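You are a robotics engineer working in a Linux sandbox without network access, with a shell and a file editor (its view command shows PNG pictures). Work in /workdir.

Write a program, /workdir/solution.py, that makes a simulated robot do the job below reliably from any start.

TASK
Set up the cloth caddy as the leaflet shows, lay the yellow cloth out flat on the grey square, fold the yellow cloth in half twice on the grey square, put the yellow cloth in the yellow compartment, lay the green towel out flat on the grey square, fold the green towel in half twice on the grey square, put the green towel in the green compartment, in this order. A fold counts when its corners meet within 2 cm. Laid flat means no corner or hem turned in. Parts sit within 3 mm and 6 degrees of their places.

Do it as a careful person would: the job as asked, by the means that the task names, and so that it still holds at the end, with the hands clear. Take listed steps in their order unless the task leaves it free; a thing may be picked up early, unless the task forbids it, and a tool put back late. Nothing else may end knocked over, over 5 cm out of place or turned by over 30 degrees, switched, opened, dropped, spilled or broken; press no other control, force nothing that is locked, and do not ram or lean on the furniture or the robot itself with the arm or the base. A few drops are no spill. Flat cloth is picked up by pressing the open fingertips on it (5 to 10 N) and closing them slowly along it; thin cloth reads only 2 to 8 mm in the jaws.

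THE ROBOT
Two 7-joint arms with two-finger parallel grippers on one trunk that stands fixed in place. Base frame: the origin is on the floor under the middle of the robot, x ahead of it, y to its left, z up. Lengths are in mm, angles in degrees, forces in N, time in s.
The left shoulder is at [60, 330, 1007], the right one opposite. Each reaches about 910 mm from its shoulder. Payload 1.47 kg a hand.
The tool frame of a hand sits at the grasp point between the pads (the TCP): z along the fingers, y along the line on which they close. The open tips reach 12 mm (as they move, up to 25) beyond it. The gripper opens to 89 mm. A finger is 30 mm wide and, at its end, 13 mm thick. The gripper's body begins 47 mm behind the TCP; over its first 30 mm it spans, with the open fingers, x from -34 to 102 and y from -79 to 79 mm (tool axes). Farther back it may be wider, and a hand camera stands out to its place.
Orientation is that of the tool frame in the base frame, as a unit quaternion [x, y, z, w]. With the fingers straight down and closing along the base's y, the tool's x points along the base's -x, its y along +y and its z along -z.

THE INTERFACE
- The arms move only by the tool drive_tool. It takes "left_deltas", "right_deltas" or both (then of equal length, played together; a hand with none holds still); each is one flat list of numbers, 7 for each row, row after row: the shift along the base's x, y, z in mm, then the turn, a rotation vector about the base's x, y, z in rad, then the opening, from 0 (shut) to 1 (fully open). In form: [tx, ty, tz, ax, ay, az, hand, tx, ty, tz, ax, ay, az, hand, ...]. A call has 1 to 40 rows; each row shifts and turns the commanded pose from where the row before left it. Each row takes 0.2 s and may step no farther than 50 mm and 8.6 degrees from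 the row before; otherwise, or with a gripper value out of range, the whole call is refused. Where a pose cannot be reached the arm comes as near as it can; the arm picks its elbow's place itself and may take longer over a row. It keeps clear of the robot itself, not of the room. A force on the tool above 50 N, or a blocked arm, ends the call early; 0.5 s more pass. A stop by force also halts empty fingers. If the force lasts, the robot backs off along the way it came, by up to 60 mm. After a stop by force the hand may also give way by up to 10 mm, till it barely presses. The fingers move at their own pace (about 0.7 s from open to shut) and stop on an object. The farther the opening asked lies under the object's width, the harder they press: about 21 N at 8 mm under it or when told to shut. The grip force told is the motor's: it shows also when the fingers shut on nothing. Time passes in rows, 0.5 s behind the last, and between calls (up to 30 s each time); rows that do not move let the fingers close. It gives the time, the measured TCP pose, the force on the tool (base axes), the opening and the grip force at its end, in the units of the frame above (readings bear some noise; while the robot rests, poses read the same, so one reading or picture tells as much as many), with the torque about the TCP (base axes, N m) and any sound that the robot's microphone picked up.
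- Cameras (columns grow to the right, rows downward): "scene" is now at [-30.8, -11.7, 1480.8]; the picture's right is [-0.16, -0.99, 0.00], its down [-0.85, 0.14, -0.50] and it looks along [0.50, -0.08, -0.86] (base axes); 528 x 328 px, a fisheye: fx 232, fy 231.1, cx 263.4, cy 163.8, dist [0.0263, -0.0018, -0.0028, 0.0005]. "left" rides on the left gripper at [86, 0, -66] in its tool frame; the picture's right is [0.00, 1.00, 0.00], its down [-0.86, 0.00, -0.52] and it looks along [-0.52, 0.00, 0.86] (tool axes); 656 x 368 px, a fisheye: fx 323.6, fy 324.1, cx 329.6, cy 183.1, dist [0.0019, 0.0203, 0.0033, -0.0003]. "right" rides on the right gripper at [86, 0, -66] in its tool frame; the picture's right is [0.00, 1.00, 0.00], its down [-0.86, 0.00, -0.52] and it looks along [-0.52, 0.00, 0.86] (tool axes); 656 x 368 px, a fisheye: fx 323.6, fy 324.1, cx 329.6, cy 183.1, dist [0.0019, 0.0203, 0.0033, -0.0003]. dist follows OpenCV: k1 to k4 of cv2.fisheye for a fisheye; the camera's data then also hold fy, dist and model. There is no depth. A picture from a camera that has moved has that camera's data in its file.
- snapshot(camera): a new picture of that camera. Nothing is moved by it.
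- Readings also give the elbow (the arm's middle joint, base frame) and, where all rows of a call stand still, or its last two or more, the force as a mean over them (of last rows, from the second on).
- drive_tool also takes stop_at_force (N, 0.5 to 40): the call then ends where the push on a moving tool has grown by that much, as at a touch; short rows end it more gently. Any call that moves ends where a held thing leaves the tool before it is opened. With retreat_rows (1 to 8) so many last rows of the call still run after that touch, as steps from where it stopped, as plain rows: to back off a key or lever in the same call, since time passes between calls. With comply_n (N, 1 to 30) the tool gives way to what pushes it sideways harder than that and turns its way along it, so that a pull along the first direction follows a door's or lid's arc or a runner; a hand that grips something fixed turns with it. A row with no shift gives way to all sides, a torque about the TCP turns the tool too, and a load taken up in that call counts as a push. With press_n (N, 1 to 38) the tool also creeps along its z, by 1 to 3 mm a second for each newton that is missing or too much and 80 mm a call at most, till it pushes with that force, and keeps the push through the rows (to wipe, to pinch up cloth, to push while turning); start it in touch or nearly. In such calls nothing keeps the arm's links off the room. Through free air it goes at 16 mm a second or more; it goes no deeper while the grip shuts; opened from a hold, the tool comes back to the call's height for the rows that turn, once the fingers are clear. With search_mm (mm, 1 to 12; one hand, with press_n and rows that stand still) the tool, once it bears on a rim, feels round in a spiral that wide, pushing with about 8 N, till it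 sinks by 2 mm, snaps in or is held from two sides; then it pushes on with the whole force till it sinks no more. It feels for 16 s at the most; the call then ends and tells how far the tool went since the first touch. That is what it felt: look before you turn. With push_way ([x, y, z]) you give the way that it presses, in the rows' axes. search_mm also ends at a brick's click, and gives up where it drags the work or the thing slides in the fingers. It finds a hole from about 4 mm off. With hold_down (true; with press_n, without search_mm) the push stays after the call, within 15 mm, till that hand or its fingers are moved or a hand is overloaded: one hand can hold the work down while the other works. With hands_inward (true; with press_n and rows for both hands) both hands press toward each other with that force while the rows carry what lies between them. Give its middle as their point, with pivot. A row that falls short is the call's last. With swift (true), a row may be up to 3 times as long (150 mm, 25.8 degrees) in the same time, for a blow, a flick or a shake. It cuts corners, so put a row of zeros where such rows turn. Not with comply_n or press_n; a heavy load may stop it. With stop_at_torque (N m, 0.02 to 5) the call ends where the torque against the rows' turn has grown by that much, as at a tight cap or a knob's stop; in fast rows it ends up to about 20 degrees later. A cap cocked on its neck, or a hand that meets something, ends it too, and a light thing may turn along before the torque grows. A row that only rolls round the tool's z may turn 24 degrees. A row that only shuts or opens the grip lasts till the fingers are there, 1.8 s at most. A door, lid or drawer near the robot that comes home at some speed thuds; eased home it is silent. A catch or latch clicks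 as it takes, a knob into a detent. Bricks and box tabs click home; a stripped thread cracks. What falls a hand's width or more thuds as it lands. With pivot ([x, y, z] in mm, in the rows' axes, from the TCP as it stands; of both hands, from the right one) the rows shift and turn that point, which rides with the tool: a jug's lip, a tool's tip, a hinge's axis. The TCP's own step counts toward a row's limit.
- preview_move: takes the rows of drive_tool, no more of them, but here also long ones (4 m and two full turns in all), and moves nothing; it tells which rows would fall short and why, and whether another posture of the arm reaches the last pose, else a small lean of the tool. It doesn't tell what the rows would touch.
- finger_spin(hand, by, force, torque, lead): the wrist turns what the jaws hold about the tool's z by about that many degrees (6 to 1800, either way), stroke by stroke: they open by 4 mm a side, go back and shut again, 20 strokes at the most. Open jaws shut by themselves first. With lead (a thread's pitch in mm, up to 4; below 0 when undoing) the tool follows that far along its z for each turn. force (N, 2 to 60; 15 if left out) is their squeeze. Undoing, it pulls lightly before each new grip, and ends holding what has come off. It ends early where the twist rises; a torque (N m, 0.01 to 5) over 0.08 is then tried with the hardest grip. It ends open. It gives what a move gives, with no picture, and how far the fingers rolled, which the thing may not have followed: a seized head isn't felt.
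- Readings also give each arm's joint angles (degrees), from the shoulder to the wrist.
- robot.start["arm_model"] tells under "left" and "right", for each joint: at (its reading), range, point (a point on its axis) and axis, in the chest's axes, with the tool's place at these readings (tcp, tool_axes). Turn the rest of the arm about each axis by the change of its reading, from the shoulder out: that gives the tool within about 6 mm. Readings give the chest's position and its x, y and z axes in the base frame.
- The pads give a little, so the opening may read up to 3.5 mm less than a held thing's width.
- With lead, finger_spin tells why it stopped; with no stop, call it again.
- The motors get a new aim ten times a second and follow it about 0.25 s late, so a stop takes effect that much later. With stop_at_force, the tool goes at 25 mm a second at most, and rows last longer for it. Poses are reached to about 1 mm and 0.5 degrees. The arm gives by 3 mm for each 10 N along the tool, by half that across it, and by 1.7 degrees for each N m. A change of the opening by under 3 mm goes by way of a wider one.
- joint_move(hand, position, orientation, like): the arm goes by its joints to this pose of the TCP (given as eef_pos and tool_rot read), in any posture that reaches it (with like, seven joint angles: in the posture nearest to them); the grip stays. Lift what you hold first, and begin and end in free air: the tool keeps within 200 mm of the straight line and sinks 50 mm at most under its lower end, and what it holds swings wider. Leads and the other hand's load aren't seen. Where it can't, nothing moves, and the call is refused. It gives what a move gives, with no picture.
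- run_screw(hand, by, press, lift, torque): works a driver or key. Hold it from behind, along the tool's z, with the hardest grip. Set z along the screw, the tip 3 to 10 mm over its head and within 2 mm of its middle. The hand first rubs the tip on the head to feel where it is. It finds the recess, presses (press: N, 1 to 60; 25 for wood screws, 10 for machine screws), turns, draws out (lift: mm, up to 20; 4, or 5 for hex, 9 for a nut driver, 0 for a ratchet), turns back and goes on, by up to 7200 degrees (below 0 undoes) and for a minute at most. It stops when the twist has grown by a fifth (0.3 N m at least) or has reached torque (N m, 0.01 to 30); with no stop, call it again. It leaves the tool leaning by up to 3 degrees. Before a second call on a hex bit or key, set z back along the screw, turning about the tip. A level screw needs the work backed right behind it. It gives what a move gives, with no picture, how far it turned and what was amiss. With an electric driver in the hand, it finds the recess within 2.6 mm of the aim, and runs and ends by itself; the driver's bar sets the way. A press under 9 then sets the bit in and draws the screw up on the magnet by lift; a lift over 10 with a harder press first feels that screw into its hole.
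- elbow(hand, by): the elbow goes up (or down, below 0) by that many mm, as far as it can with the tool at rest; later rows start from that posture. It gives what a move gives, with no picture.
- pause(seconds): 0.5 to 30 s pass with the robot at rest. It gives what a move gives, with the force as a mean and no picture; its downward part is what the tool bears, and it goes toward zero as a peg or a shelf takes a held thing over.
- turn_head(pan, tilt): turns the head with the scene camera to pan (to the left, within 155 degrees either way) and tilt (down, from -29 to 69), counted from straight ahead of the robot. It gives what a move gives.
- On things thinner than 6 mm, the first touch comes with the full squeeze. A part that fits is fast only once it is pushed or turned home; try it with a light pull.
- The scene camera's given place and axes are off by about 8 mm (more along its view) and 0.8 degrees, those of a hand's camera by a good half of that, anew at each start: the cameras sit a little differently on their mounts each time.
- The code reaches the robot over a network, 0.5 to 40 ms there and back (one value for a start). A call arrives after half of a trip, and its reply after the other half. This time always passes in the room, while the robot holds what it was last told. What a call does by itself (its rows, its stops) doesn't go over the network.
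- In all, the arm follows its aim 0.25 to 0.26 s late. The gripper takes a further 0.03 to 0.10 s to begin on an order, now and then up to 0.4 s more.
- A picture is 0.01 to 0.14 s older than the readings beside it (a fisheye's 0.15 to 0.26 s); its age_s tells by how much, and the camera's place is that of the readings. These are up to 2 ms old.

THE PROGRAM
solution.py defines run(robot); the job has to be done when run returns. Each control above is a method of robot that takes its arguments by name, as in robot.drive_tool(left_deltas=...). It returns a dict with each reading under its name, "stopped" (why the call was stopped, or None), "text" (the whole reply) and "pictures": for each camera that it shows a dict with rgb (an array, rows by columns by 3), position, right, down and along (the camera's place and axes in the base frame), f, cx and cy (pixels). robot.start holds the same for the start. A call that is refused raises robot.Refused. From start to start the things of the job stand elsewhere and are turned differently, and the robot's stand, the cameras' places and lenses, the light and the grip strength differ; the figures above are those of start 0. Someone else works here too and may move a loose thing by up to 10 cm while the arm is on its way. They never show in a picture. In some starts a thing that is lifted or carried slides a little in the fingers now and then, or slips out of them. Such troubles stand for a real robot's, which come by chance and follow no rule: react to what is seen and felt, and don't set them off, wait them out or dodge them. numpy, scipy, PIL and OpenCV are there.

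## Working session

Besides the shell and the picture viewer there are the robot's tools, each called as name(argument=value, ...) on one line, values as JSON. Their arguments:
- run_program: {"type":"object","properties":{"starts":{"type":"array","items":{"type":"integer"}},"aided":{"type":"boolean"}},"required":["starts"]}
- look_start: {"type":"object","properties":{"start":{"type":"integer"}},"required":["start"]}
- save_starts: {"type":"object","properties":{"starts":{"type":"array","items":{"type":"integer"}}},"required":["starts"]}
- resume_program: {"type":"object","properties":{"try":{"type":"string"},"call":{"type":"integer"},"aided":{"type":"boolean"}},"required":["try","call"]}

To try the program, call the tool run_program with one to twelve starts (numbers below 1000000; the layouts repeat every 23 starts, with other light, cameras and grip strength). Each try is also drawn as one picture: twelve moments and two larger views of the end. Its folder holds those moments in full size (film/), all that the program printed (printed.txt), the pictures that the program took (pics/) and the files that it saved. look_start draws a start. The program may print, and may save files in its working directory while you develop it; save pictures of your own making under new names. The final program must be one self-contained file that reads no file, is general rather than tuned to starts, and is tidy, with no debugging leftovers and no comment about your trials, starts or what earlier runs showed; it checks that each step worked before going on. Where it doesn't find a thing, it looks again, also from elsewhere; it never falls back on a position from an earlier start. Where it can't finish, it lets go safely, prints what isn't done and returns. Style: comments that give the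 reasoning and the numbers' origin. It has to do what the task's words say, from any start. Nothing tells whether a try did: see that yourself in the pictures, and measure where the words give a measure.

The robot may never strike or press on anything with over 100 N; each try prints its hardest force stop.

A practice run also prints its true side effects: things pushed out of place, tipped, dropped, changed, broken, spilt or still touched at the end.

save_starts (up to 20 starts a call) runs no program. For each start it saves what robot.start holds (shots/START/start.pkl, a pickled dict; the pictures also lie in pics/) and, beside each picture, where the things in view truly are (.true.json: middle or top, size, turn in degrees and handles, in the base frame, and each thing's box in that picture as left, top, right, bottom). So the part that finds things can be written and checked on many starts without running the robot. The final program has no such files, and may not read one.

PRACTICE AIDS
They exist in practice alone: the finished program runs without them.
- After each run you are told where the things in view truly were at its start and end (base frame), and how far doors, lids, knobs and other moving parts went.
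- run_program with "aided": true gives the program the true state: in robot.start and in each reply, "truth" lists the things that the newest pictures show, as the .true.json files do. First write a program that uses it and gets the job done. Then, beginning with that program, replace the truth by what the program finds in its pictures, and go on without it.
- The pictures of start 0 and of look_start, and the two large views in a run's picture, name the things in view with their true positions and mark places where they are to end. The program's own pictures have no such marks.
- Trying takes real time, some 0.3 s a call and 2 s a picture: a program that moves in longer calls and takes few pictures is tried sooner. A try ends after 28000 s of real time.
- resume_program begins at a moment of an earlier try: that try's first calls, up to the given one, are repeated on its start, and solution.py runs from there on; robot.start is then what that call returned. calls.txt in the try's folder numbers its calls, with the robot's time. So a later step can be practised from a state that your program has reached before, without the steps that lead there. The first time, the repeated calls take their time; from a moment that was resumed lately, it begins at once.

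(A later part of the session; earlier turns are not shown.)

run_program(starts=[48,51,52,53,61,43], aided=true)

```text
start 48: the program ran to its end; ended at 311 s after 168 calls; force stops 0; side effects: none; picture: runs/020_start48/film.png
truly, at the start (base frame, mm): divider middle [714.0, -561.0, 770.0], turned 34.0 degrees; yellow marker peg middle [417.0, -567.0, 761.0], turned -145.0 degrees; green marker peg middle [548.0, -619.0, 751.0], turned -39.0 degrees; yellow cloth middle [536.0, 214.0, 755.0]; grey square top [605.0, -55.0, 740.0], turned -90.0 degrees; yellow compartment top [526.0, -350.0, 744.0], turned -90.0 degrees; green towel middle [789.0, 264.0, 757.0]; green compartment top [714.0, -350.0, 744.0], turned -90.0 degrees; cloth caddy middle [620.0, -363.0, 762.0], turned -90.0 degrees
truly, at the end (base frame, mm): divider middle [612.0, -357.0, 769.0], turned 88.0 degrees; yellow marker peg middle [538.0, -461.0, 777.0], turned -19.0 degrees; green marker peg middle [679.0, -466.0, 777.0], turned -78.0 degrees; yellow cloth middle [536.0, 214.0, 755.0]; grey square top [605.0, -55.0, 740.0], turned -90.0 degrees; yellow compartment top [518.0, -353.0, 744.0], turned -92.0 degrees; green towel middle [789.0, 264.0, 757.0]; green compartment top [706.0, -359.0, 744.0], turned -92.0 degrees; cloth caddy middle [611.0, -369.0, 762.0], turned -92.0 degrees; marker holder middle [568.0, -562.0, 749.0], turned -123.0 degrees; slotted rest middle [714.0, -561.0, 748.0], turned 34.0 degrees; leaflet middle [931.0, -230.0, 873.0], turned -93.0 degrees

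start 51: the program ran to its end; ended at 418 s after 244 calls; force stops 0; side effects: none; picture: runs/020_start51/film.png
truly, at the start (base frame, mm): divider middle [776.0, -426.0, 770.0], turned -3.0 degrees; yellow marker peg middle [614.0, -488.0, 751.0], turned -170.0 degrees; green marker peg middle [729.0, -565.0, 761.0], turned 67.0 degrees; yellow cloth middle [552.0, 352.0, 759.0]; grey square top [605.0, 45.0, 740.0], turned -90.0 degrees; yellow compartment top [526.0, -250.0, 744.0], turned -90.0 degrees; green towel middle [785.0, 368.0, 760.0]; green compartment top [714.0, -250.0, 744.0], turned -90.0 degrees; cloth caddy middle [620.0, -263.0, 762.0], turned -90.0 degrees; marker holder middle [575.0, -426.0, 749.0], turned -75.0 degrees
truly, at the end (base frame, mm): divider middle [620.0, -251.0, 769.0], turned 90.0 degrees; green marker peg middle [729.0, -565.0, 761.0], turned 67.0 degrees; yellow cloth middle [552.0, 352.0, 759.0]; grey square top [605.0, 45.0, 740.0], turned -90.0 degrees; yellow compartment top [526.0, -250.0, 744.0], turned -90.0 degrees; green towel middle [785.0, 368.0, 760.0]; green compartment top [714.0, -250.0, 744.0], turned -90.0 degrees; cloth caddy middle [620.0, -263.0, 762.0], turned -90.0 degrees; marker holder middle [575.0, -426.0, 749.0], turned -75.0 degrees; slotted rest middle [775.0, -428.0, 748.0], turned -3.0 degrees; leaflet middle [930.0, -32.0, 873.0], turned -88.0 degrees
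FAILED the yellow peg is not in its socket

start 52: the program ran to its end; ended at 317 s after 183 calls; force stops 0; side effects: none; picture: runs/020_start52/film.png
truly, at the start (base frame, mm): divider middle [684.0, -604.0, 770.0], turned 28.0 degrees; yellow marker peg middle [536.0, -552.0, 751.0], turned 172.0 degrees; green marker peg middle [498.0, -684.0, 761.0], turned 165.0 degrees; yellow cloth middle [538.0, 152.0, 756.0]; grey square top [605.0, -105.0, 740.0], turned -90.0 degrees; yellow compartment top [526.0, -400.0, 744.0], turned -90.0 degrees; green towel middle [792.0, 206.0, 758.0]; green compartment top [714.0, -400.0, 744.0], turned -90.0 degrees; marker holder middle [502.0, -590.0, 749.0], turned -103.0 degrees
truly, at the end (base frame, mm): divider middle [619.0, -400.0, 769.0], turned 90.0 degrees; yellow marker peg middle [550.0, -508.0, 777.0], turned 79.0 degrees; green marker peg middle [689.0, -507.0, 777.0], turned -122.0 degrees; yellow cloth middle [538.0, 152.0, 756.0]; grey square top [605.0, -105.0, 740.0], turned -90.0 degrees; yellow compartment top [525.0, -401.0, 744.0], turned -90.0 degrees; green towel middle [792.0, 206.0, 758.0]; green compartment top [713.0, -401.0, 744.0], turned -90.0 degrees; cloth caddy middle [619.0, -414.0, 762.0], turned -90.0 degrees; slotted rest middle [684.0, -604.0, 748.0], turned 28.0 degrees; marker holder middle [502.0, -590.0, 749.0], turned -103.0 degrees; leaflet middle [952.0, -258.0, 873.0], turned -94.0 degrees

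start 53: the program ran to its end; ended at 469 s after 278 calls; force stops 0; side effects: none; picture: runs/020_start53/film.png
truly, at the start (base frame, mm): divider middle [679.0, -523.0, 770.0], turned -1.0 degrees; yellow marker peg middle [655.0, -598.0, 761.0], turned -159.0 degrees; green marker peg middle [486.0, -611.0, 751.0], turned 4.0 degrees; yellow cloth middle [553.0, 173.0, 758.0]; grey square top [605.0, -55.0, 740.0], turned -90.0 degrees; yellow compartment top [526.0, -350.0, 744.0], turned -90.0 degrees; green towel middle [769.0, 284.0, 758.0]; green compartment top [714.0, -350.0, 744.0], turned -90.0 degrees; cloth caddy middle [620.0, -363.0, 762.0], turned -90.0 degrees; marker holder middle [480.0, -546.0, 749.0], turned -86.0 degrees; slotted rest middle [679.0, -523.0, 748.0], turned -1.0 degrees
truly, at the end (base frame, mm): divider middle [620.0, -356.0, 769.0], turned 90.0 degrees; yellow marker peg middle [551.0, -462.0, 777.0], turned -44.0 degrees; green marker peg middle [657.0, -142.0, 751.0], turned -22.0 degrees; yellow cloth middle [553.0, 173.0, 758.0]; grey square top [605.0, -55.0, 740.0], turned -90.0 degrees; yellow compartment top [526.0, -356.0, 744.0], turned -90.0 degrees; green towel middle [769.0, 284.0, 758.0]; green compartment top [714.0, -354.0, 744.0], turned -90.0 degrees; cloth caddy middle [620.0, -368.0, 762.0], turned -90.0 degrees; slotted rest middle [679.0, -524.0, 748.0], turned 0.0 degrees; marker holder middle [480.0, -546.0, 749.0], turned -86.0 degrees
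FAILED the green peg is not in its socket

start 61: the program ran to its end; ended at 271 s after 152 calls; force stops 0; side effects: none; picture: runs/020_start61/film.png
truly, at the start (base frame, mm): divider middle [680.0, -446.0, 770.0], turned -6.0 degrees; yellow marker peg middle [539.0, -537.0, 761.0], turned -168.0 degrees; green marker peg middle [458.0, -406.0, 751.0], turned 28.0 degrees; yellow cloth middle [540.0, 296.0, 756.0]; grey square top [605.0, 45.0, 740.0], turned -90.0 degrees; yellow compartment top [526.0, -250.0, 744.0], turned -90.0 degrees; green towel middle [791.0, 350.0, 759.0]; green compartment top [714.0, -250.0, 744.0], turned -90.0 degrees; marker holder middle [480.0, -465.0, 749.0], turned -69.0 degrees; slotted rest middle [680.0, -446.0, 748.0], turned -6.0 degrees
truly, at the end (base frame, mm): divider middle [619.0, -252.0, 769.0], turned 90.0 degrees; yellow marker peg middle [549.0, -358.0, 777.0], turned -54.0 degrees; green marker peg middle [689.0, -359.0, 777.0], turned -167.0 degrees; yellow cloth middle [540.0, 296.0, 756.0]; grey square top [605.0, 45.0, 740.0], turned -90.0 degrees; yellow compartment top [525.0, -251.0, 744.0], turned -90.0 degrees; green towel middle [791.0, 350.0, 759.0]; green compartment top [713.0, -251.0, 744.0], turned -90.0 degrees; cloth caddy middle [619.0, -264.0, 762.0], turned -90.0 degrees; slotted rest middle [680.0, -448.0, 748.0], turned -6.0 degrees; marker holder middle [480.0, -465.0, 749.0], turned -69.0 degrees

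start 43: the program ran to its end; ended at 113 s after 57 calls; force stops 0; side effects: none; picture: runs/020_start43/film.png
truly, at the start (base frame, mm): divider middle [697.0, -438.0, 770.0], turned -24.0 degrees; yellow marker peg middle [745.0, -510.0, 761.0], turned 4.0 degrees; green marker peg middle [527.0, -477.0, 761.0], turned -56.0 degrees; yellow cloth middle [530.0, 332.0, 757.0]; grey square top [605.0, 45.0, 740.0], turned -90.0 degrees; yellow compartment top [526.0, -250.0, 744.0], turned -90.0 degrees; green towel middle [803.0, 393.0, 759.0]; green compartment top [714.0, -250.0, 744.0], turned -90.0 degrees; marker holder middle [525.0, -430.0, 749.0], turned -90.0 degrees
truly, at the end (base frame, mm): divider middle [695.0, -401.0, 753.0], turned -19.0 degrees; yellow marker peg middle [745.0, -510.0, 761.0], turned 4.0 degrees; green marker peg middle [527.0, -477.0, 761.0], turned -56.0 degrees; yellow cloth middle [530.0, 332.0, 757.0]; grey square top [605.0, 45.0, 740.0], turned -90.0 degrees; yellow compartment top [526.0, -250.0, 744.0], turned -90.0 degrees; green towel middle [803.0, 393.0, 759.0]; green compartment top [714.0, -250.0, 744.0], turned -90.0 degrees; cloth caddy middle [620.0, -263.0, 762.0], turned -90.0 degrees; slotted rest middle [697.0, -439.0, 748.0], turned -23.0 degrees; marker holder middle [525.0, -430.0, 749.0], turned -90.0 degrees; leaflet middle [942.0, -55.0, 873.0], turned -95.0 degrees
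FAILED the divider was not found standing in its rest
```

```bash
cd /workdir; for k in 48 51 53 43; do echo "=== $k"; cat runs/020_start$k/log.txt | cut -c1-170 | head -110; done
```

```text
=== 48
   feel [540.0, -115.0, 0.0] -0.2 [-2.8, -1.4, 4.7]
level 739.8
mounts [603.92, -55.59, 0.13, 175.26, -3.96, -3.79, 3.35, -0.08, 0.3, -0.35, -0.76, 0.3, -1.54, -0.13, -0.11, 0.22] 0.26 803
square [603.9, -55.6] t 45.5
caddy [619.168, -350.641, 0.11, 1.007] 0.11 137
divider [710.5, -559.8] 177.66 9.22 34.53
divider [712.6, -561.7] 177.53 4.89 34.52
  grip 3.9 [-0.6, -0.3, 1.3] [0.0, 0.0, -0.01] [1.0, 0.2, -1.0]
caddy [618.998, -350.706, 0.057, 1.007] 0.14 137
  dip 0 True [-0.6, 0.1, -6.9] [2.4, 0.1, 1.0] [-0.03, -0.15, 0.19]
  level 0 False [-0.5, -0.1, -4.3] [270.0, -0.1, 30.1] [0.9, 1.2, -0.7] [0.03, 0.04, 0.02]
  level 0.6 False [-0.9, -0.4, -3.6] [270.5, -0.5, 29.9] [0.5, 2.5, 1.0] [0.22, -0.04, -0.03]
  level -0.6 False [0.4, 0.1, -7.8] [269.7, 0.4, 28.0] [-0.4, 1.3, -0.5] [0.05, 0.02, 0.06]
  level 1.2 False [-1.3, -1.3, -3.7] [270.8, -0.4, 30.0] [-0.4, 0.5, 1.4] [0.18, 0.04, -0.01]
  level -1.2 False [2.1, -0.7, -3.9] [268.7, 0.4, 30.1] [0.1, 0.5, -1.2] [0.02, 0.02, -0.04]
caddy [618.521, -352.516, -0.152, 1.007] 0.12 137
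  dip 0 False [1.2, 1.8, -2.4] [-1.0, -0.2, -0.2] [-0.04, 0.03, -0.08]
  dip 1.5 True [-0.2, 0.8, -6.4] [0.9, -0.3, -0.2] [0.06, 0.06, -0.01]
  level 0 False [-0.3, 1.3, -10.6] [269.6, -0.1, 29.0] [0.3, 0.5, 0.3] [0.0, 0.01, 0.01]
  level 0.6 True [-0.8, 0.8, -13.5] [270.4, -0.2, 29.0] [0.8, 3.3, 1.3] [0.04, -0.01, -0.18]
  down [-0.9, 0.5, 0.1] [-1.3, 2.3, 2.8] [-0.1, 0.09, -0.27]
caddy [618.266, -352.804, -0.133, 1.007] 0.14 139
   feel [618.4, -302.8, 54.0] 54.1 [-1.9, -0.7, 9.5]
   feel [618.2, -402.8, 54.0] 54.1 [-2.4, -0.9, 10.2]
DIVIDER done 157.6
peg yellow 0.26 [416.8, -567.6, 42.0] [-0.0, -0.0, -1.0] [0.26, 0.68, 2.97, 0.65, 2.95]
peg yellow 0.2 [415.8, -567.0, 42.0] [-0.0, -0.0, -1.0] [0.2, 1.49, 1.51, 1.5, 1.51]
  grip 22.0 [0.0, -0.9, 0.2] [1.0, -0.5, 0.3]
  plumb [0.1, 0.5, -1.9] [1.5, -0.4, -1.2]
  searched [-10.2, -0.7, -13.7] [5.4, -4.2, 4.6] 22.0
caddy [611.105, -356.84, -1.643, 1.007] 0.14 135
peg yellow 0.11 [537.2, -461.4, 56.0] [-0.0, -0.0, -1.0] [0.89, 0.11, 1.49, 1.57, 1.49, 1.57]
   feel [538.1, -461.8, 56.0] 58.2 [-4.9, 1.1, 10.7]
PEG done yellow 216.6
peg green 0.41 [534.4, -635.6, 11.0] [0.6, 0.8, 0.0] [3.3, 0.41, 0.41, 2.37, 4.81]
peg green 0.39 [534.2, -635.8, 11.0] [0.6, 0.8, 0.0] [3.25, 0.39, 0.39, 2.18, 0.39]
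  grip 21.5 [0.9, 0.5, -0.2] [-0.0, -0.5, 0.7]
  set down [-0.3, 1.5, 0.7] 21.5 [0.0, 0.4, -0.5]
peg green 0.53 [637.6, -149.1, 11.0] [1.0, 0.3, 0.0] [3.08, 0.53, 0.53, 2.21, 4.39]
  grip 21.4 [0.4, -1.0, 0.0] [-0.7, -1.1, -1.2]
  set down [1.8, 0.8, 2.1] 21.4 [0.0, 0.0, 0.0]
peg green 0.59 [545.9, -145.2, 42.0] [-0.0, -0.0, -1.0] [0.59, 1.58, 1.59, 1.55, 1.58]
  grip 21.6 [0.0, -0.1, 0.1] [0.4, -0.1, 0.8]
  plumb [0.6, -1.5, -0.1] [0.3, 2.0, -0.2]
   STOP 156 stopped in row 4 (right hand): it sank and bears again, or is held from two sides; the commanded pose is now the measured one
  searched [0.8, -0.8, -13.2] [0.9, 0.8, 0.7] 21.6
caddy [611.063, -356.522, -1.648, 1.007] 0.13 142
peg green 0.24 [677.5, -466.1, 56.0] [-0.0, -0.0, -1.0] [0.7, 0.24, 1.48, 1.56, 1.46, 1.56]
   feel [678.0, -465.5, 56.0] 57.9 [-3.5, -0.5, 10.8]
PEG done green 307.1
[('divider', [612.0, -357.0, 769.0], 0, 88.0, [744.0, 794.0]), ('yellow marker peg', [538.0, -461.0, 777.0], 0, -19.0, [756.0, 798.0]), ('green marker peg', [679.0, -466.
=== 51
   feel [552.5, -7.5, 0.0] -0.5 [-1.5, -1.0, 3.6]
level 739.5
mounts [605.04, 43.93, 0.03, 175.2, 4.15, 2.56, -9.22, -0.36, 0.12, -0.44, 0.0, -0.55, -0.26, -0.72, -0.37, 0.13] 0.26 813
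square [605.0, 43.9] t 45.7
caddy [620.122, -250.636, -0.006, 1.009] 0.17 140
divider [769.9, -430.1] 185.86 13.13 177.27
divider [775.2, -427.3] 177.25 4.92 177.12
  grip 3.9 [0.5, 1.4, 0.1] [0.0, -0.01, 0.03] [0.1, -0.1, -0.2]
caddy [620.284, -250.736, -0.001, 1.01] 0.15 137
  dip 0 True [-0.3, 0.6, -6.0] [-0.2, 0.1, -1.5] [-0.02, -0.01, -0.02]
  level 0 True [0.0, 1.2, -13.4] [270.0, 0.0, 29.0] [-0.3, 0.7, -1.3] [-0.01, -0.04, -0.02]
  down [0.0, 0.9, -0.3] [-0.5, 1.0, 1.7] [-0.15, 0.02, -0.01]
caddy [620.361, -250.682, 0.01, 1.01] 0.14 140
   feel [620.4, -200.7, 54.0] 54.2 [-2.1, -0.2, 9.7]
   feel [620.4, -300.7, 54.0] 54.4 [-3.6, 0.1, 10.3]
DIVIDER done 122.2
peg yellow 0.33 [617.0, -508.7, 11.0] [-0.2, 1.0, 0.0] [3.97, 0.33, 0.33, 2.27, 0.33]
peg yellow 0.32 [617.0, -509.5, 11.0] [-0.2, 1.0, 0.0] [3.38, 0.33, 0.33, 2.28, 0.32]
  grip 21.9 [-0.6, -0.7, -0.3] [-0.3, -0.6, 0.1]
  set down [0.4, -0.3, 0.4] 21.9 [0.7, 0.6, 0.2]
peg yellow 0.39 [650.1, -61.9, 11.0] [0.3, 1.0, 0.0] [3.38, 0.39, 0.39, 2.3, 0.39]
  grip 38.0 [-0.8, 0.0, 0.3] [0.0, 0.0, 0.0]
peg yellow 0.47 [649.8, -62.1, 11.0] [0.2, 1.0, 0.0] [4.03, 0.47, 0.47, 2.44, 4.8]
peg yellow 0.37 [649.9, -61.9, 11.0] [0.3, 1.0, 0.0] [3.35, 0.37, 0.37, 2.41, 4.63]
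  grip 37.7 [-1.1, 0.3, 1.0] [0.0, 0.0, 0.0]
peg yellow 0.47 [650.1, -62.2, 11.0] [0.2, 1.0, 0.0] [4.03, 0.47, 0.47, 2.42, 0.47]
peg yellow 0.37 [650.1, -62.2, 11.0] [0.3, 1.0, 0.0] [3.48, 0.37, 0.37, 2.4, 4.81]
  grip 38.0 [-0.3, -0.9, 1.2] [0.0, 0.0, 0.0]
peg yellow 0.45 [649.9, -61.7, 11.0] [0.2, 1.0, 0.0] [4.16, 0.46, 0.45, 2.42, 4.95]
peg yellow 0.4 [650.1, -61.9, 11.0] [0.2, 1.0, 0.0] [3.42, 0.4, 0.4, 2.35, 0.4]
  grip 37.7 [-0.6, 0.5, 0.2] [0.0, 0.0, 0.0]
peg yellow 0.44 [649.9, -62.2, 11.0] [0.2, 1.0, 0.0] [4.03, 0.44, 0.44, 2.46, 4.82]
peg yellow 0.37 [650.0, -62.2, 11.0] [0.3, 1.0, 0.0] [3.57, 0.37, 4.9, 2.45, 4.93]
  grip 38.0 [-0.1, 0.3, 0.6] [0.0, 0.0, 0.0]
peg yellow 0.44 [649.9, -61.5, 11.0] [0.2, 1.0, 0.0] [4.2, 0.44, 0.44, 2.57, 0.44]
peg yellow 0.38 [649.9, -62.1, 11.0] [0.3, 1.0, 0.0] [3.43, 0.39, 0.38, 2.35, 0.38]
  grip 37.7 [-1.0, -0.8, 0.4] [0.0, 0.0, 0.0]
peg yellow 0.42 [649.7, -62.3, 11.0] [0.3, 1.0, 0.0] [4.15, 0.42, 0.42, 2.55, 0.42]
peg yellow 0.35 [650.1, -62.5, 11.0] [0.3, 1.0, 0.0] [3.51, 0.35, 0.36, 2.41, 0.35]
  grip 38.5 [0.0, -0.2, 0.6] [0.0, 0.0, 0.0]
peg yellow 0.45 [649.9, -62.1, 11.0] [0.2, 1.0, 0.0] [4.15, 0.45, 0.45, 2.52, 2.57]
peg yellow 0.38 [649.6, -61.9, 11.0] [0.3, 1.0, 0.0] [3.43, 0.38, 0.38, 2.47, 0.38]
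  grip 37.8 [0.1, -0.3, 0.4] [0.0, 0.0, 0.0]
peg yellow 0.47 [649.9, -61.6, 11.0] [0.2, 1.0, 0.0] [3.96, 0.47, 0.47, 2.45, 0.47]
peg yellow 0.37 [650.1, -62.1, 11.0] [0.3, 1.0, 0.0] [3.43, 0.37, 0.37, 2.38, 0.37]
  grip 37.6 [0.2, -0.7, -0.3] [0.0, 0.0, 0.0]
FAILED the yellow peg is not in its socket
[('divider', [620.0, -251.0, 769.0], 0, 90.0, [744.0, 794.0]), ('green marker peg', [729.0, -565.0, 761.0], 0, 67.0, [740.0, 782.0]), ('cloth caddy', [620.0, -263.0, 762.
=== 53
   feel [545.0, -125.0, 0.0] -0.3 [0.6, 1.2, 4.8]
level 739.7
mounts [604.87, -54.68, 0.06, 175.14, -1.07, -0.68, -4.99, 0.13, -0.3, -0.08, 1.87, 0.92, 7.73, -0.21, -0.18, 0.36] 0.24 728
square [604.9, -54.7] t 45.0
caddy [619.386, -350.54, 0.377, 1.004] 0.11 144
divider [678.5, -526.8] 177.51 12.5 179.53
divider [679.2, -523.3] 177.03 5.01 179.51
  grip 4.2 [0.4, 0.7, 1.1] [-0.02, -0.03, 0.01] [1.0, -1.4, 0.7]
caddy [619.658, -350.404, 0.366, 1.005] 0.09 138
  dip 0 True [0.7, -0.7, -5.8] [0.0, 0.9, -0.8] [-0.02, 0.0, -0.04]
  level 0 False [0.2, 0.1, -1.9] [270.6, -0.7, 32.2] [-0.3, 2.0, -0.8] [0.0, 0.06, -0.06]
  level 0.6 True [-0.2, -1.0, -13.3] [271.0, -0.5, 29.0] [1.1, 2.7, 0.0] [0.13, -0.03, -0.07]
  down [0.4, -2.3, 7.6] [-0.5, 1.1, 0.8] [0.13, 0.01, 0.04]
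caddy [619.875, -354.339, 0.517, 1.005] 0.13 138
   feel [619.4, -304.3, 54.0] 54.2 [-2.3, 0.4, 11.4]
   feel [620.3, -404.3, 54.0] 54.1 [-3.7, 0.5, 9.4]
DIVIDER done 121.1
peg yellow 0.34 [655.0, -597.7, 42.0] [-0.0, -0.0, -1.0] [0.34, 1.51, 1.71, 1.51, 1.72]
peg yellow 0.2 [655.0, -598.0, 42.0] [-0.0, -0.0, -1.0] [0.2, 1.45, 1.52, 1.46, 1.55]
  grip 22.3 [-0.3, 0.5, 0.0] [-1.6, -0.6, -0.9]
  plumb [0.5, 1.9, 0.2] [-0.5, 0.2, 0.2]
   STOP 80 stopped in row 4 (right hand): it sank and bears again, or is held from two sides; the commanded pose is now the measured one
  searched [-0.2, -1.3, -14.9] [1.7, -0.2, 0.1] 22.3
caddy [619.625, -354.18, 0.505, 1.005] 0.11 144
peg yellow 0.14 [550.2, -461.6, 56.0] [-0.0, -0.0, -1.0] [0.87, 0.14, 1.52, 1.54, 1.51, 1.52]
   feel [550.6, -461.8, 56.0] 58.1 [-4.7, 0.6, 10.1]
PEG done yellow 167.6
peg green 0.56 [486.7, -631.3, 11.0] [-0.1, 1.0, 0.0] [3.99, 0.56, 0.56, 2.31, 0.57]
peg green 0.49 [486.7, -631.1, 11.0] [-0.1, 1.0, 0.0] [3.21, 0.49, 4.59, 2.41, 0.49]
  grip 21.4 [-0.7, -0.7, 0.4] [-0.2, -0.8, -0.3]
  set down [0.7, -1.0, -0.1] 21.4 [-1.2, 0.0, -0.2]
peg green 0.54 [648.8, -160.4, 11.0] [0.4, 0.9, 0.0] [3.23, 0.54, 0.54, 2.37, 0.54]
  grip 37.5 [0.2, 0.9, 0.3] [0.0, 0.0, 0.0]
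peg green 0.73 [648.9, -159.5, 11.0] [0.4, 0.9, 0.0] [3.5, 0.74, 0.74, 2.31, 0.73]
peg green 0.57 [649.1, -160.5, 11.0] [0.4, 0.9, 0.0] [3.21, 0.57, 0.57, 2.39, 0.57]
  grip 37.8 [0.7, -0.8, 0.5] [0.0, 0.0, 0.0]
peg green 0.68 [648.9, -159.8, 11.0] [0.4, 0.9, 0.0] [3.43, 0.68, 0.68, 2.3, 2.31]
peg green 0.56 [648.8, -160.4, 11.0] [0.4, 0.9, 0.0] [3.23, 0.56, 0.56, 2.38, 0.56]
  grip 37.7 [1.0, -0.5, 0.2] [0.0, 0.0, 0.0]
peg green 0.74 [649.1, -160.1, 11.0] [0.4, 0.9, 0.0] [3.54, 0.74, 0.74, 2.35, 4.47]
peg green 0.54 [649.0, -160.4, 11.0] [0.4, 0.9, 0.0] [3.2, 0.55, 0.54, 2.37, 0.55]
  grip 38.2 [0.3, 0.2, 0.7] [0.0, 0.0, 0.0]
peg green 0.71 [649.2, -160.2, 11.0] [0.4, 0.9, 0.0] [3.57, 0.71, 0.71, 2.43, 0.71]
peg green 0.55 [648.8, -160.5, 11.0] [0.4, 0.9, 0.0] [3.16, 0.55, 0.56, 2.3, 0.55]
  grip 37.6 [-0.6, 0.4, 0.7] [0.0, 0.0, 0.0]
peg green 0.73 [649.5, -160.6, 11.0] [0.3, 0.9, 0.0] [3.57, 0.73, 0.73, 2.4, 0.73]
peg green 0.55 [649.0, -160.6, 11.0] [0.4, 0.9, 0.0] [3.23, 0.55, 4.58, 2.35, 0.55]
  grip 37.5 [-0.2, 0.2, 0.7] [0.0, 0.0, 0.0]
peg green 0.75 [649.0, -160.2, 11.0] [0.4, 0.9, 0.0] [3.5, 0.75, 0.75, 2.41, 0.75]
peg green 0.54 [648.8, -160.6, 11.0] [0.4, 0.9, 0.0] [3.18, 0.54, 0.54, 2.35, 0.55]
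  grip 37.8 [0.0, 0.4, 1.6] [0.0, 0.0, 0.0]
peg green 0.7 [649.2, -159.9, 11.0] [0.4, 0.9, 0.0] [3.58, 0.7, 0.7, 2.41, 2.39]
peg green 0.56 [649.1, -160.5, 11.0] [0.4, 0.9, 0.0] [3.2, 0.56, 0.56, 2.34, 0.56]
  grip 37.9 [0.4, 0.2, 0.3] [0.0, 0.0, 0.0]
peg green 0.74 [649.1, -160.2, 11.0] [0.4, 0.9, 0.0] [3.5, 0.74, 0.74, 2.35, 0.74]
peg green 0.53 [649.0, -160.8, 11.0] [0.4, 0.9, 0.0] [3.17, 0.53, 0.53, 2.32, 4.58]
  grip 38.1 [-0.6, 0.3, -0.1] [0.0, 0.0, 0.0]
FAILED the green peg is not in its socket
[('divider', [620.0, -356.0, 769.0], 0, 90.0, [744.0, 794.0]), ('yellow marker peg', [551.0, -462.0, 777.0], 0, -44.0, [756.0, 798.0]), ('green marker peg', [657.0, -142.
=== 43
   feel [547.5, -12.5, 0.0] 0.1 [-0.7, -0.9, 4.0]
level 740.1
mounts [603.96, 45.18, 0.06, 175.3, 0.84, -2.72, -4.14, -0.38, 0.28, -0.25, 1.06, 6.79, 8.29, 0.5, -0.02, -0.17] 0.21 806
square [604.0, 45.2] t 44.2
caddy [619.005, -250.168, 0.053, 1.004] 0.11 141
caddy [619.054, -249.846, 0.044, 1.003] 0.09 136
divider [694.0, -441.3] 177.99 13.9 156.15
divider [695.8, -437.7] 177.79 4.77 156.04
  grip 4.2 [-0.3, -0.2, -0.2] [0.0, 0.03, 0.04] [-0.1, -0.7, -1.0]
FAILED the divider was not found standing in its rest
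[('divider', [695.0, -401.0, 753.0], 116, -19.0, [740.0, 765.0]), ('yellow marker peg', [745.0, -510.0, 761.0], 0, 4.0, [740.0, 782.0]), ('green marker peg', [527.0, -477
```

View /workdir/runs/020_start43/film.png

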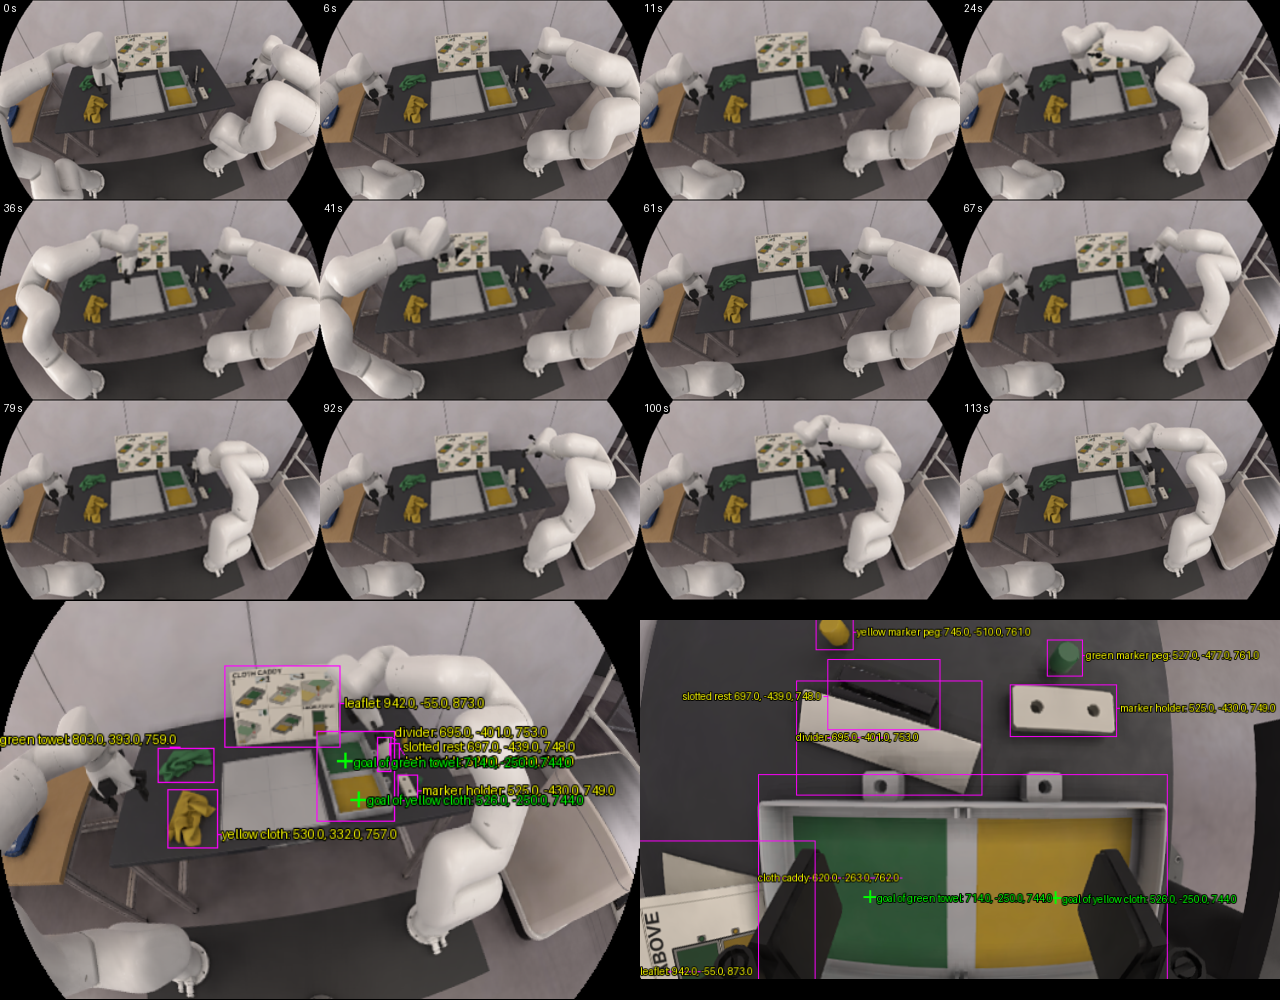

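```bash
cd /workdir; sed -n 1,3p runs/020_start43/calls.txt | cut -c1-300; sed -n 36,46p runs/020_start43/calls.txt | cut -c1-260; ls runs/020_start43 runs/020_start43/pics | head -70; grep -n "SHORT\|STOP" runs/020_start5[13]/log.txt | head; cat runs/020_start52/log.txt | cut -c1-150 | sed -n '/DIVIDER/,$p';  cat runs/020_start61/log.txt | cut -c1-150 | sed -n '/DIVIDER/,$p'
```

```text
1 5.6 s drive_tool
2 5.6 s snapshot
3 9.0 s drive_tool
36 77.0 s drive_tool
37 77.0 s snapshot
38 78.6 s drive_tool
39 79.5 s drive_tool
40 81.6 s drive_tool
41 82.7 s drive_tool
42 83.9 s drive_tool
43 84.8 s drive_tool
44 87.7 s drive_tool
45 87.7 s snapshot
46 92.1 s drive_tool
runs/020_start43:
calls.txt
film
film.png
log.txt
pics
printed.txt
snap_001_scene.pkl
snap_002_left.pkl
snap_003_right.pkl
snap_004_right.pkl
snap_005_right.pkl
snap_006_right.pkl
snap_007_right.pkl
snap_008_left.pkl
snap_009_left.pkl
snap_010_left.pkl
snap_011_left.pkl
snap_012_scene.pkl
snap_013_right.pkl
snap_014_right.pkl
snap_015_right.pkl
snap_016_right.pkl
snap_017_right.pkl
snap_018_right.pkl
snap_019_right.pkl
snap_020_right.pkl
snap_021_right.pkl
snap_022_right.pkl
snap_023_right.pkl
solution.py

runs/020_start43/pics:
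000_left.json
000_left.png
000_right.json
000_right.png
000_scene.json
000_scene.png
003_scene.json
003_scene.png
005_left.json
005_left.png
014_right.json
014_right.png
017_right.json
017_right.png
019_right.json
019_right.png
022_right.json
022_right.png
024_right.json
024_right.png
027_left.json
027_left.png
029_left.json
029_left.png
032_left.json
032_left.png
034_left.json
034_left.png
037_scene.json
037_scene.png
039_right.json
039_right.png
042_right.json
042_right.png
045_right.json
045_right.png
047_right.json
runs/020_start53/log.txt:22:   STOP 80 stopped in row 4 (right hand): it sank and bears again, or is held from two sides; the commanded pose is now the measured one
DIVIDER done 130.8
peg yellow 0.49 [538.6, -531.9, 11.0] [-0.2, -1.0, 0.0] [3.83, 2.18, 0.49, 0.49, 2.37]
peg yellow 0.45 [538.2, -531.9, 11.0] [-0.1, -1.0, 0.0] [3.22, 2.21, 2.24, 0.45, 0.45]
  grip 21.5 [0.2, -0.9, -0.4] [0.1, 0.1, -0.9]
  set down [-1.6, 1.0, -1.0] 21.5 [0.3, 0.3, 1.2]
peg yellow 0.43 [634.4, -199.8, 11.0] [1.0, 0.2, 0.0] [3.34, 0.43, 0.43, 2.33, 0.43]
  grip 21.4 [0.3, 0.2, -0.3] [-0.8, 0.5, -0.1]
  set down [-1.3, -0.2, 1.4] 21.4 [0.4, -0.7, 0.7]
peg yellow 0.36 [542.2, -196.6, 42.0] [-0.0, -0.0, -1.0] [0.36, 1.5, 1.53, 1.5, 1.58]
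  grip 21.5 [0.4, 0.4, -0.8] [-0.9, -0.2, -0.2]
  plumb [0.4, 0.1, -1.7] [1.4, -0.8, -0.5]
   STOP 114 stopped in row 4 (right hand): it sank and bears again, or is held from two sides; the commanded pose is now the measured one
  searched [0.5, -0.6, -14.3] [0.4, 0.0, 1.4] 21.5
caddy [619.958, -402.082, 0.17, 1.005] 0.11 134
peg yellow 0.2 [549.8, -508.6, 56.0] [-0.0, -0.0, -1.0] [0.73, 0.2, 1.51, 1.54, 1.5, 1.56]
   feel [550.3, -509.3, 56.0] 57.9 [-4.6, 1.6, 8.7]
PEG done yellow 220.3
peg green 0.47 [498.4, -684.0, 42.0] [-0.0, -0.0, -1.0] [0.47, 1.0, 2.4, 0.97, 2.37]
peg green 0.43 [550.4, -671.2, 11.0] [1.0, 0.2, 0.0] [2.07, 0.43, 0.43, 1.72, 0.43]
peg green 0.44 [550.1, -671.2, 11.0] [1.0, 0.2, 0.0] [3.43, 0.44, 0.44, 2.41, 0.44]
  grip 21.4 [0.4, 0.6, -0.6] [-1.3, 0.4, -0.7]
  set down [-0.1, 0.2, -0.2] 21.4 [0.3, -0.5, 0.2]
peg green 0.54 [639.1, -199.5, 11.0] [1.0, 0.2, 0.0] [3.21, 0.54, 0.54, 2.29, 0.54]
  grip 21.9 [-0.2, -1.4, -0.6] [0.9, -0.3, -0.5]
  set down [0.4, 0.5, -0.5] 21.9 [-0.5, 0.4, 0.0]
peg green 0.53 [544.6, -196.1, 42.0] [-0.0, -0.0, -1.0] [0.53, 1.62, 1.6, 1.57, 1.61]
  grip 21.5 [-0.3, -0.3, 0.0] [0.4, 2.0, -1.5]
  plumb [0.8, -1.2, -2.1] [-0.8, 0.2, -0.3]
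   STOP 171 stopped in row 4 (right hand): it sank and bears again, or is held from two sides; the commanded pose is now the measured one
  searched [-1.0, 2.7, -15.7] [0.7, -0.8, 0.2] 21.5
caddy [618.983, -401.624, 0.08, 1.005] 0.11 136
peg green 0.26 [688.7, -508.2, 56.0] [-0.0, -0.0, -1.0] [0.67, 0.26, 1.55, 1.53, 1.55, 1.53]
   feel [689.1, -508.5, 56.0] 57.9 [-5.0, 2.5, 10.0]
PEG done green 313.9
[('divider', [619.0, -400.0, 769.0], 0, 90.0, [744.0, 794.0]), ('yellow marker peg', [550.0, -508.0, 777.0], 0, 79.0, [756.0, 798.0]), ('green marker 
DIVIDER done 123.8
peg yellow 0.2 [538.6, -536.5, 42.0] [-0.0, -0.0, -1.0] [0.2, 1.07, 2.14, 1.04, 2.12]
peg yellow 0.26 [537.6, -537.4, 42.0] [-0.0, -0.0, -1.0] [0.26, 1.5, 1.54, 1.5, 1.56]
  grip 21.6 [0.2, 0.6, -0.6] [-1.6, -1.2, -0.3]
  plumb [0.7, 0.3, -1.9] [0.8, -0.6, 0.2]
   STOP 81 stopped in row 4 (right hand): it sank and bears again, or is held from two sides; the commanded pose is now the measured one
  searched [0.2, -0.7, -14.3] [0.1, 0.2, 0.0] 21.6
caddy [619.413, -251.961, -0.243, 1.01] 0.16 137
peg yellow 0.21 [547.8, -359.0, 56.0] [-0.0, -0.0, -1.0] [0.78, 0.21, 1.52, 1.54, 1.52, 1.54]
   feel [549.0, -358.7, 56.0] 58.1 [-4.6, 0.3, 9.9]
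PEG done yellow 171.6
peg green 1.98 [448.7, -387.0, 11.0] [0.4, -0.9, 0.0] [3.57, 2.77, 1.98, 3.05, 4.41]
peg green 0.44 [447.8, -389.0, 11.0] [0.5, -0.9, 0.0] [2.49, 1.95, 4.59, 0.44, 4.61]
peg green 0.4 [447.3, -388.5, 11.0] [0.5, -0.9, 0.0] [3.27, 2.39, 0.41, 0.4, 0.4]
  grip 21.9 [-0.6, 0.0, -1.3] [0.2, 0.6, 0.5]
  set down [1.4, 1.2, 0.4] 21.9 [-0.8, 0.7, 0.8]
peg green 0.52 [640.4, -53.5, 11.0] [0.9, 0.4, 0.0] [3.03, 0.52, 0.52, 2.16, 0.52]
  grip 21.8 [-0.6, 0.8, 1.6] [-1.1, -1.5, 0.3]
  set down [-0.2, -0.2, 3.2] 21.6 [0.5, 0.1, 0.3]
   SHORT 126 right [559.1, -37.6, 121.9] [210.5, -27.7, -16.3] [557.2, -37.9, 98.3] 0.0 [27.2, 70.8, 13.6, 27.0, -11.3, 114.9, 3.0]
peg green 0.64 [543.2, -47.0, 42.0] [-0.0, -0.0, -1.0] [0.64, 1.55, 1.56, 1.57, 1.56]
  grip 21.3 [0.4, -0.4, -0.7] [-0.8, 0.5, -1.4]
  plumb [-0.8, -2.4, -1.9] [-0.1, 0.7, 0.0]
   STOP 140 stopped in row 4 (right hand): it sank and bears again, or is held from two sides; the commanded pose is now the measured one
  searched [-0.4, -0.9, -15.4] [0.3, 0.6, 0.2] 21.3
caddy [619.527, -252.022, -0.277, 1.01] 0.12 137
peg green 0.28 [687.7, -359.3, 56.0] [-0.0, -0.0, -1.0] [0.7, 0.28, 1.49, 1.53, 1.49, 1.54]
   feel [689.0, -359.4, 56.0] 58.0 [-5.0, 0.8, 11.4]
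PEG done green 267.8
[('divider', [619.0, -252.0, 769.0], 0, 90.0, [744.0, 794.0]), ('yellow marker peg', [549.0, -358.0, 777.0], 0, -54.0, [756.0, 798.0]), ('green marker
```

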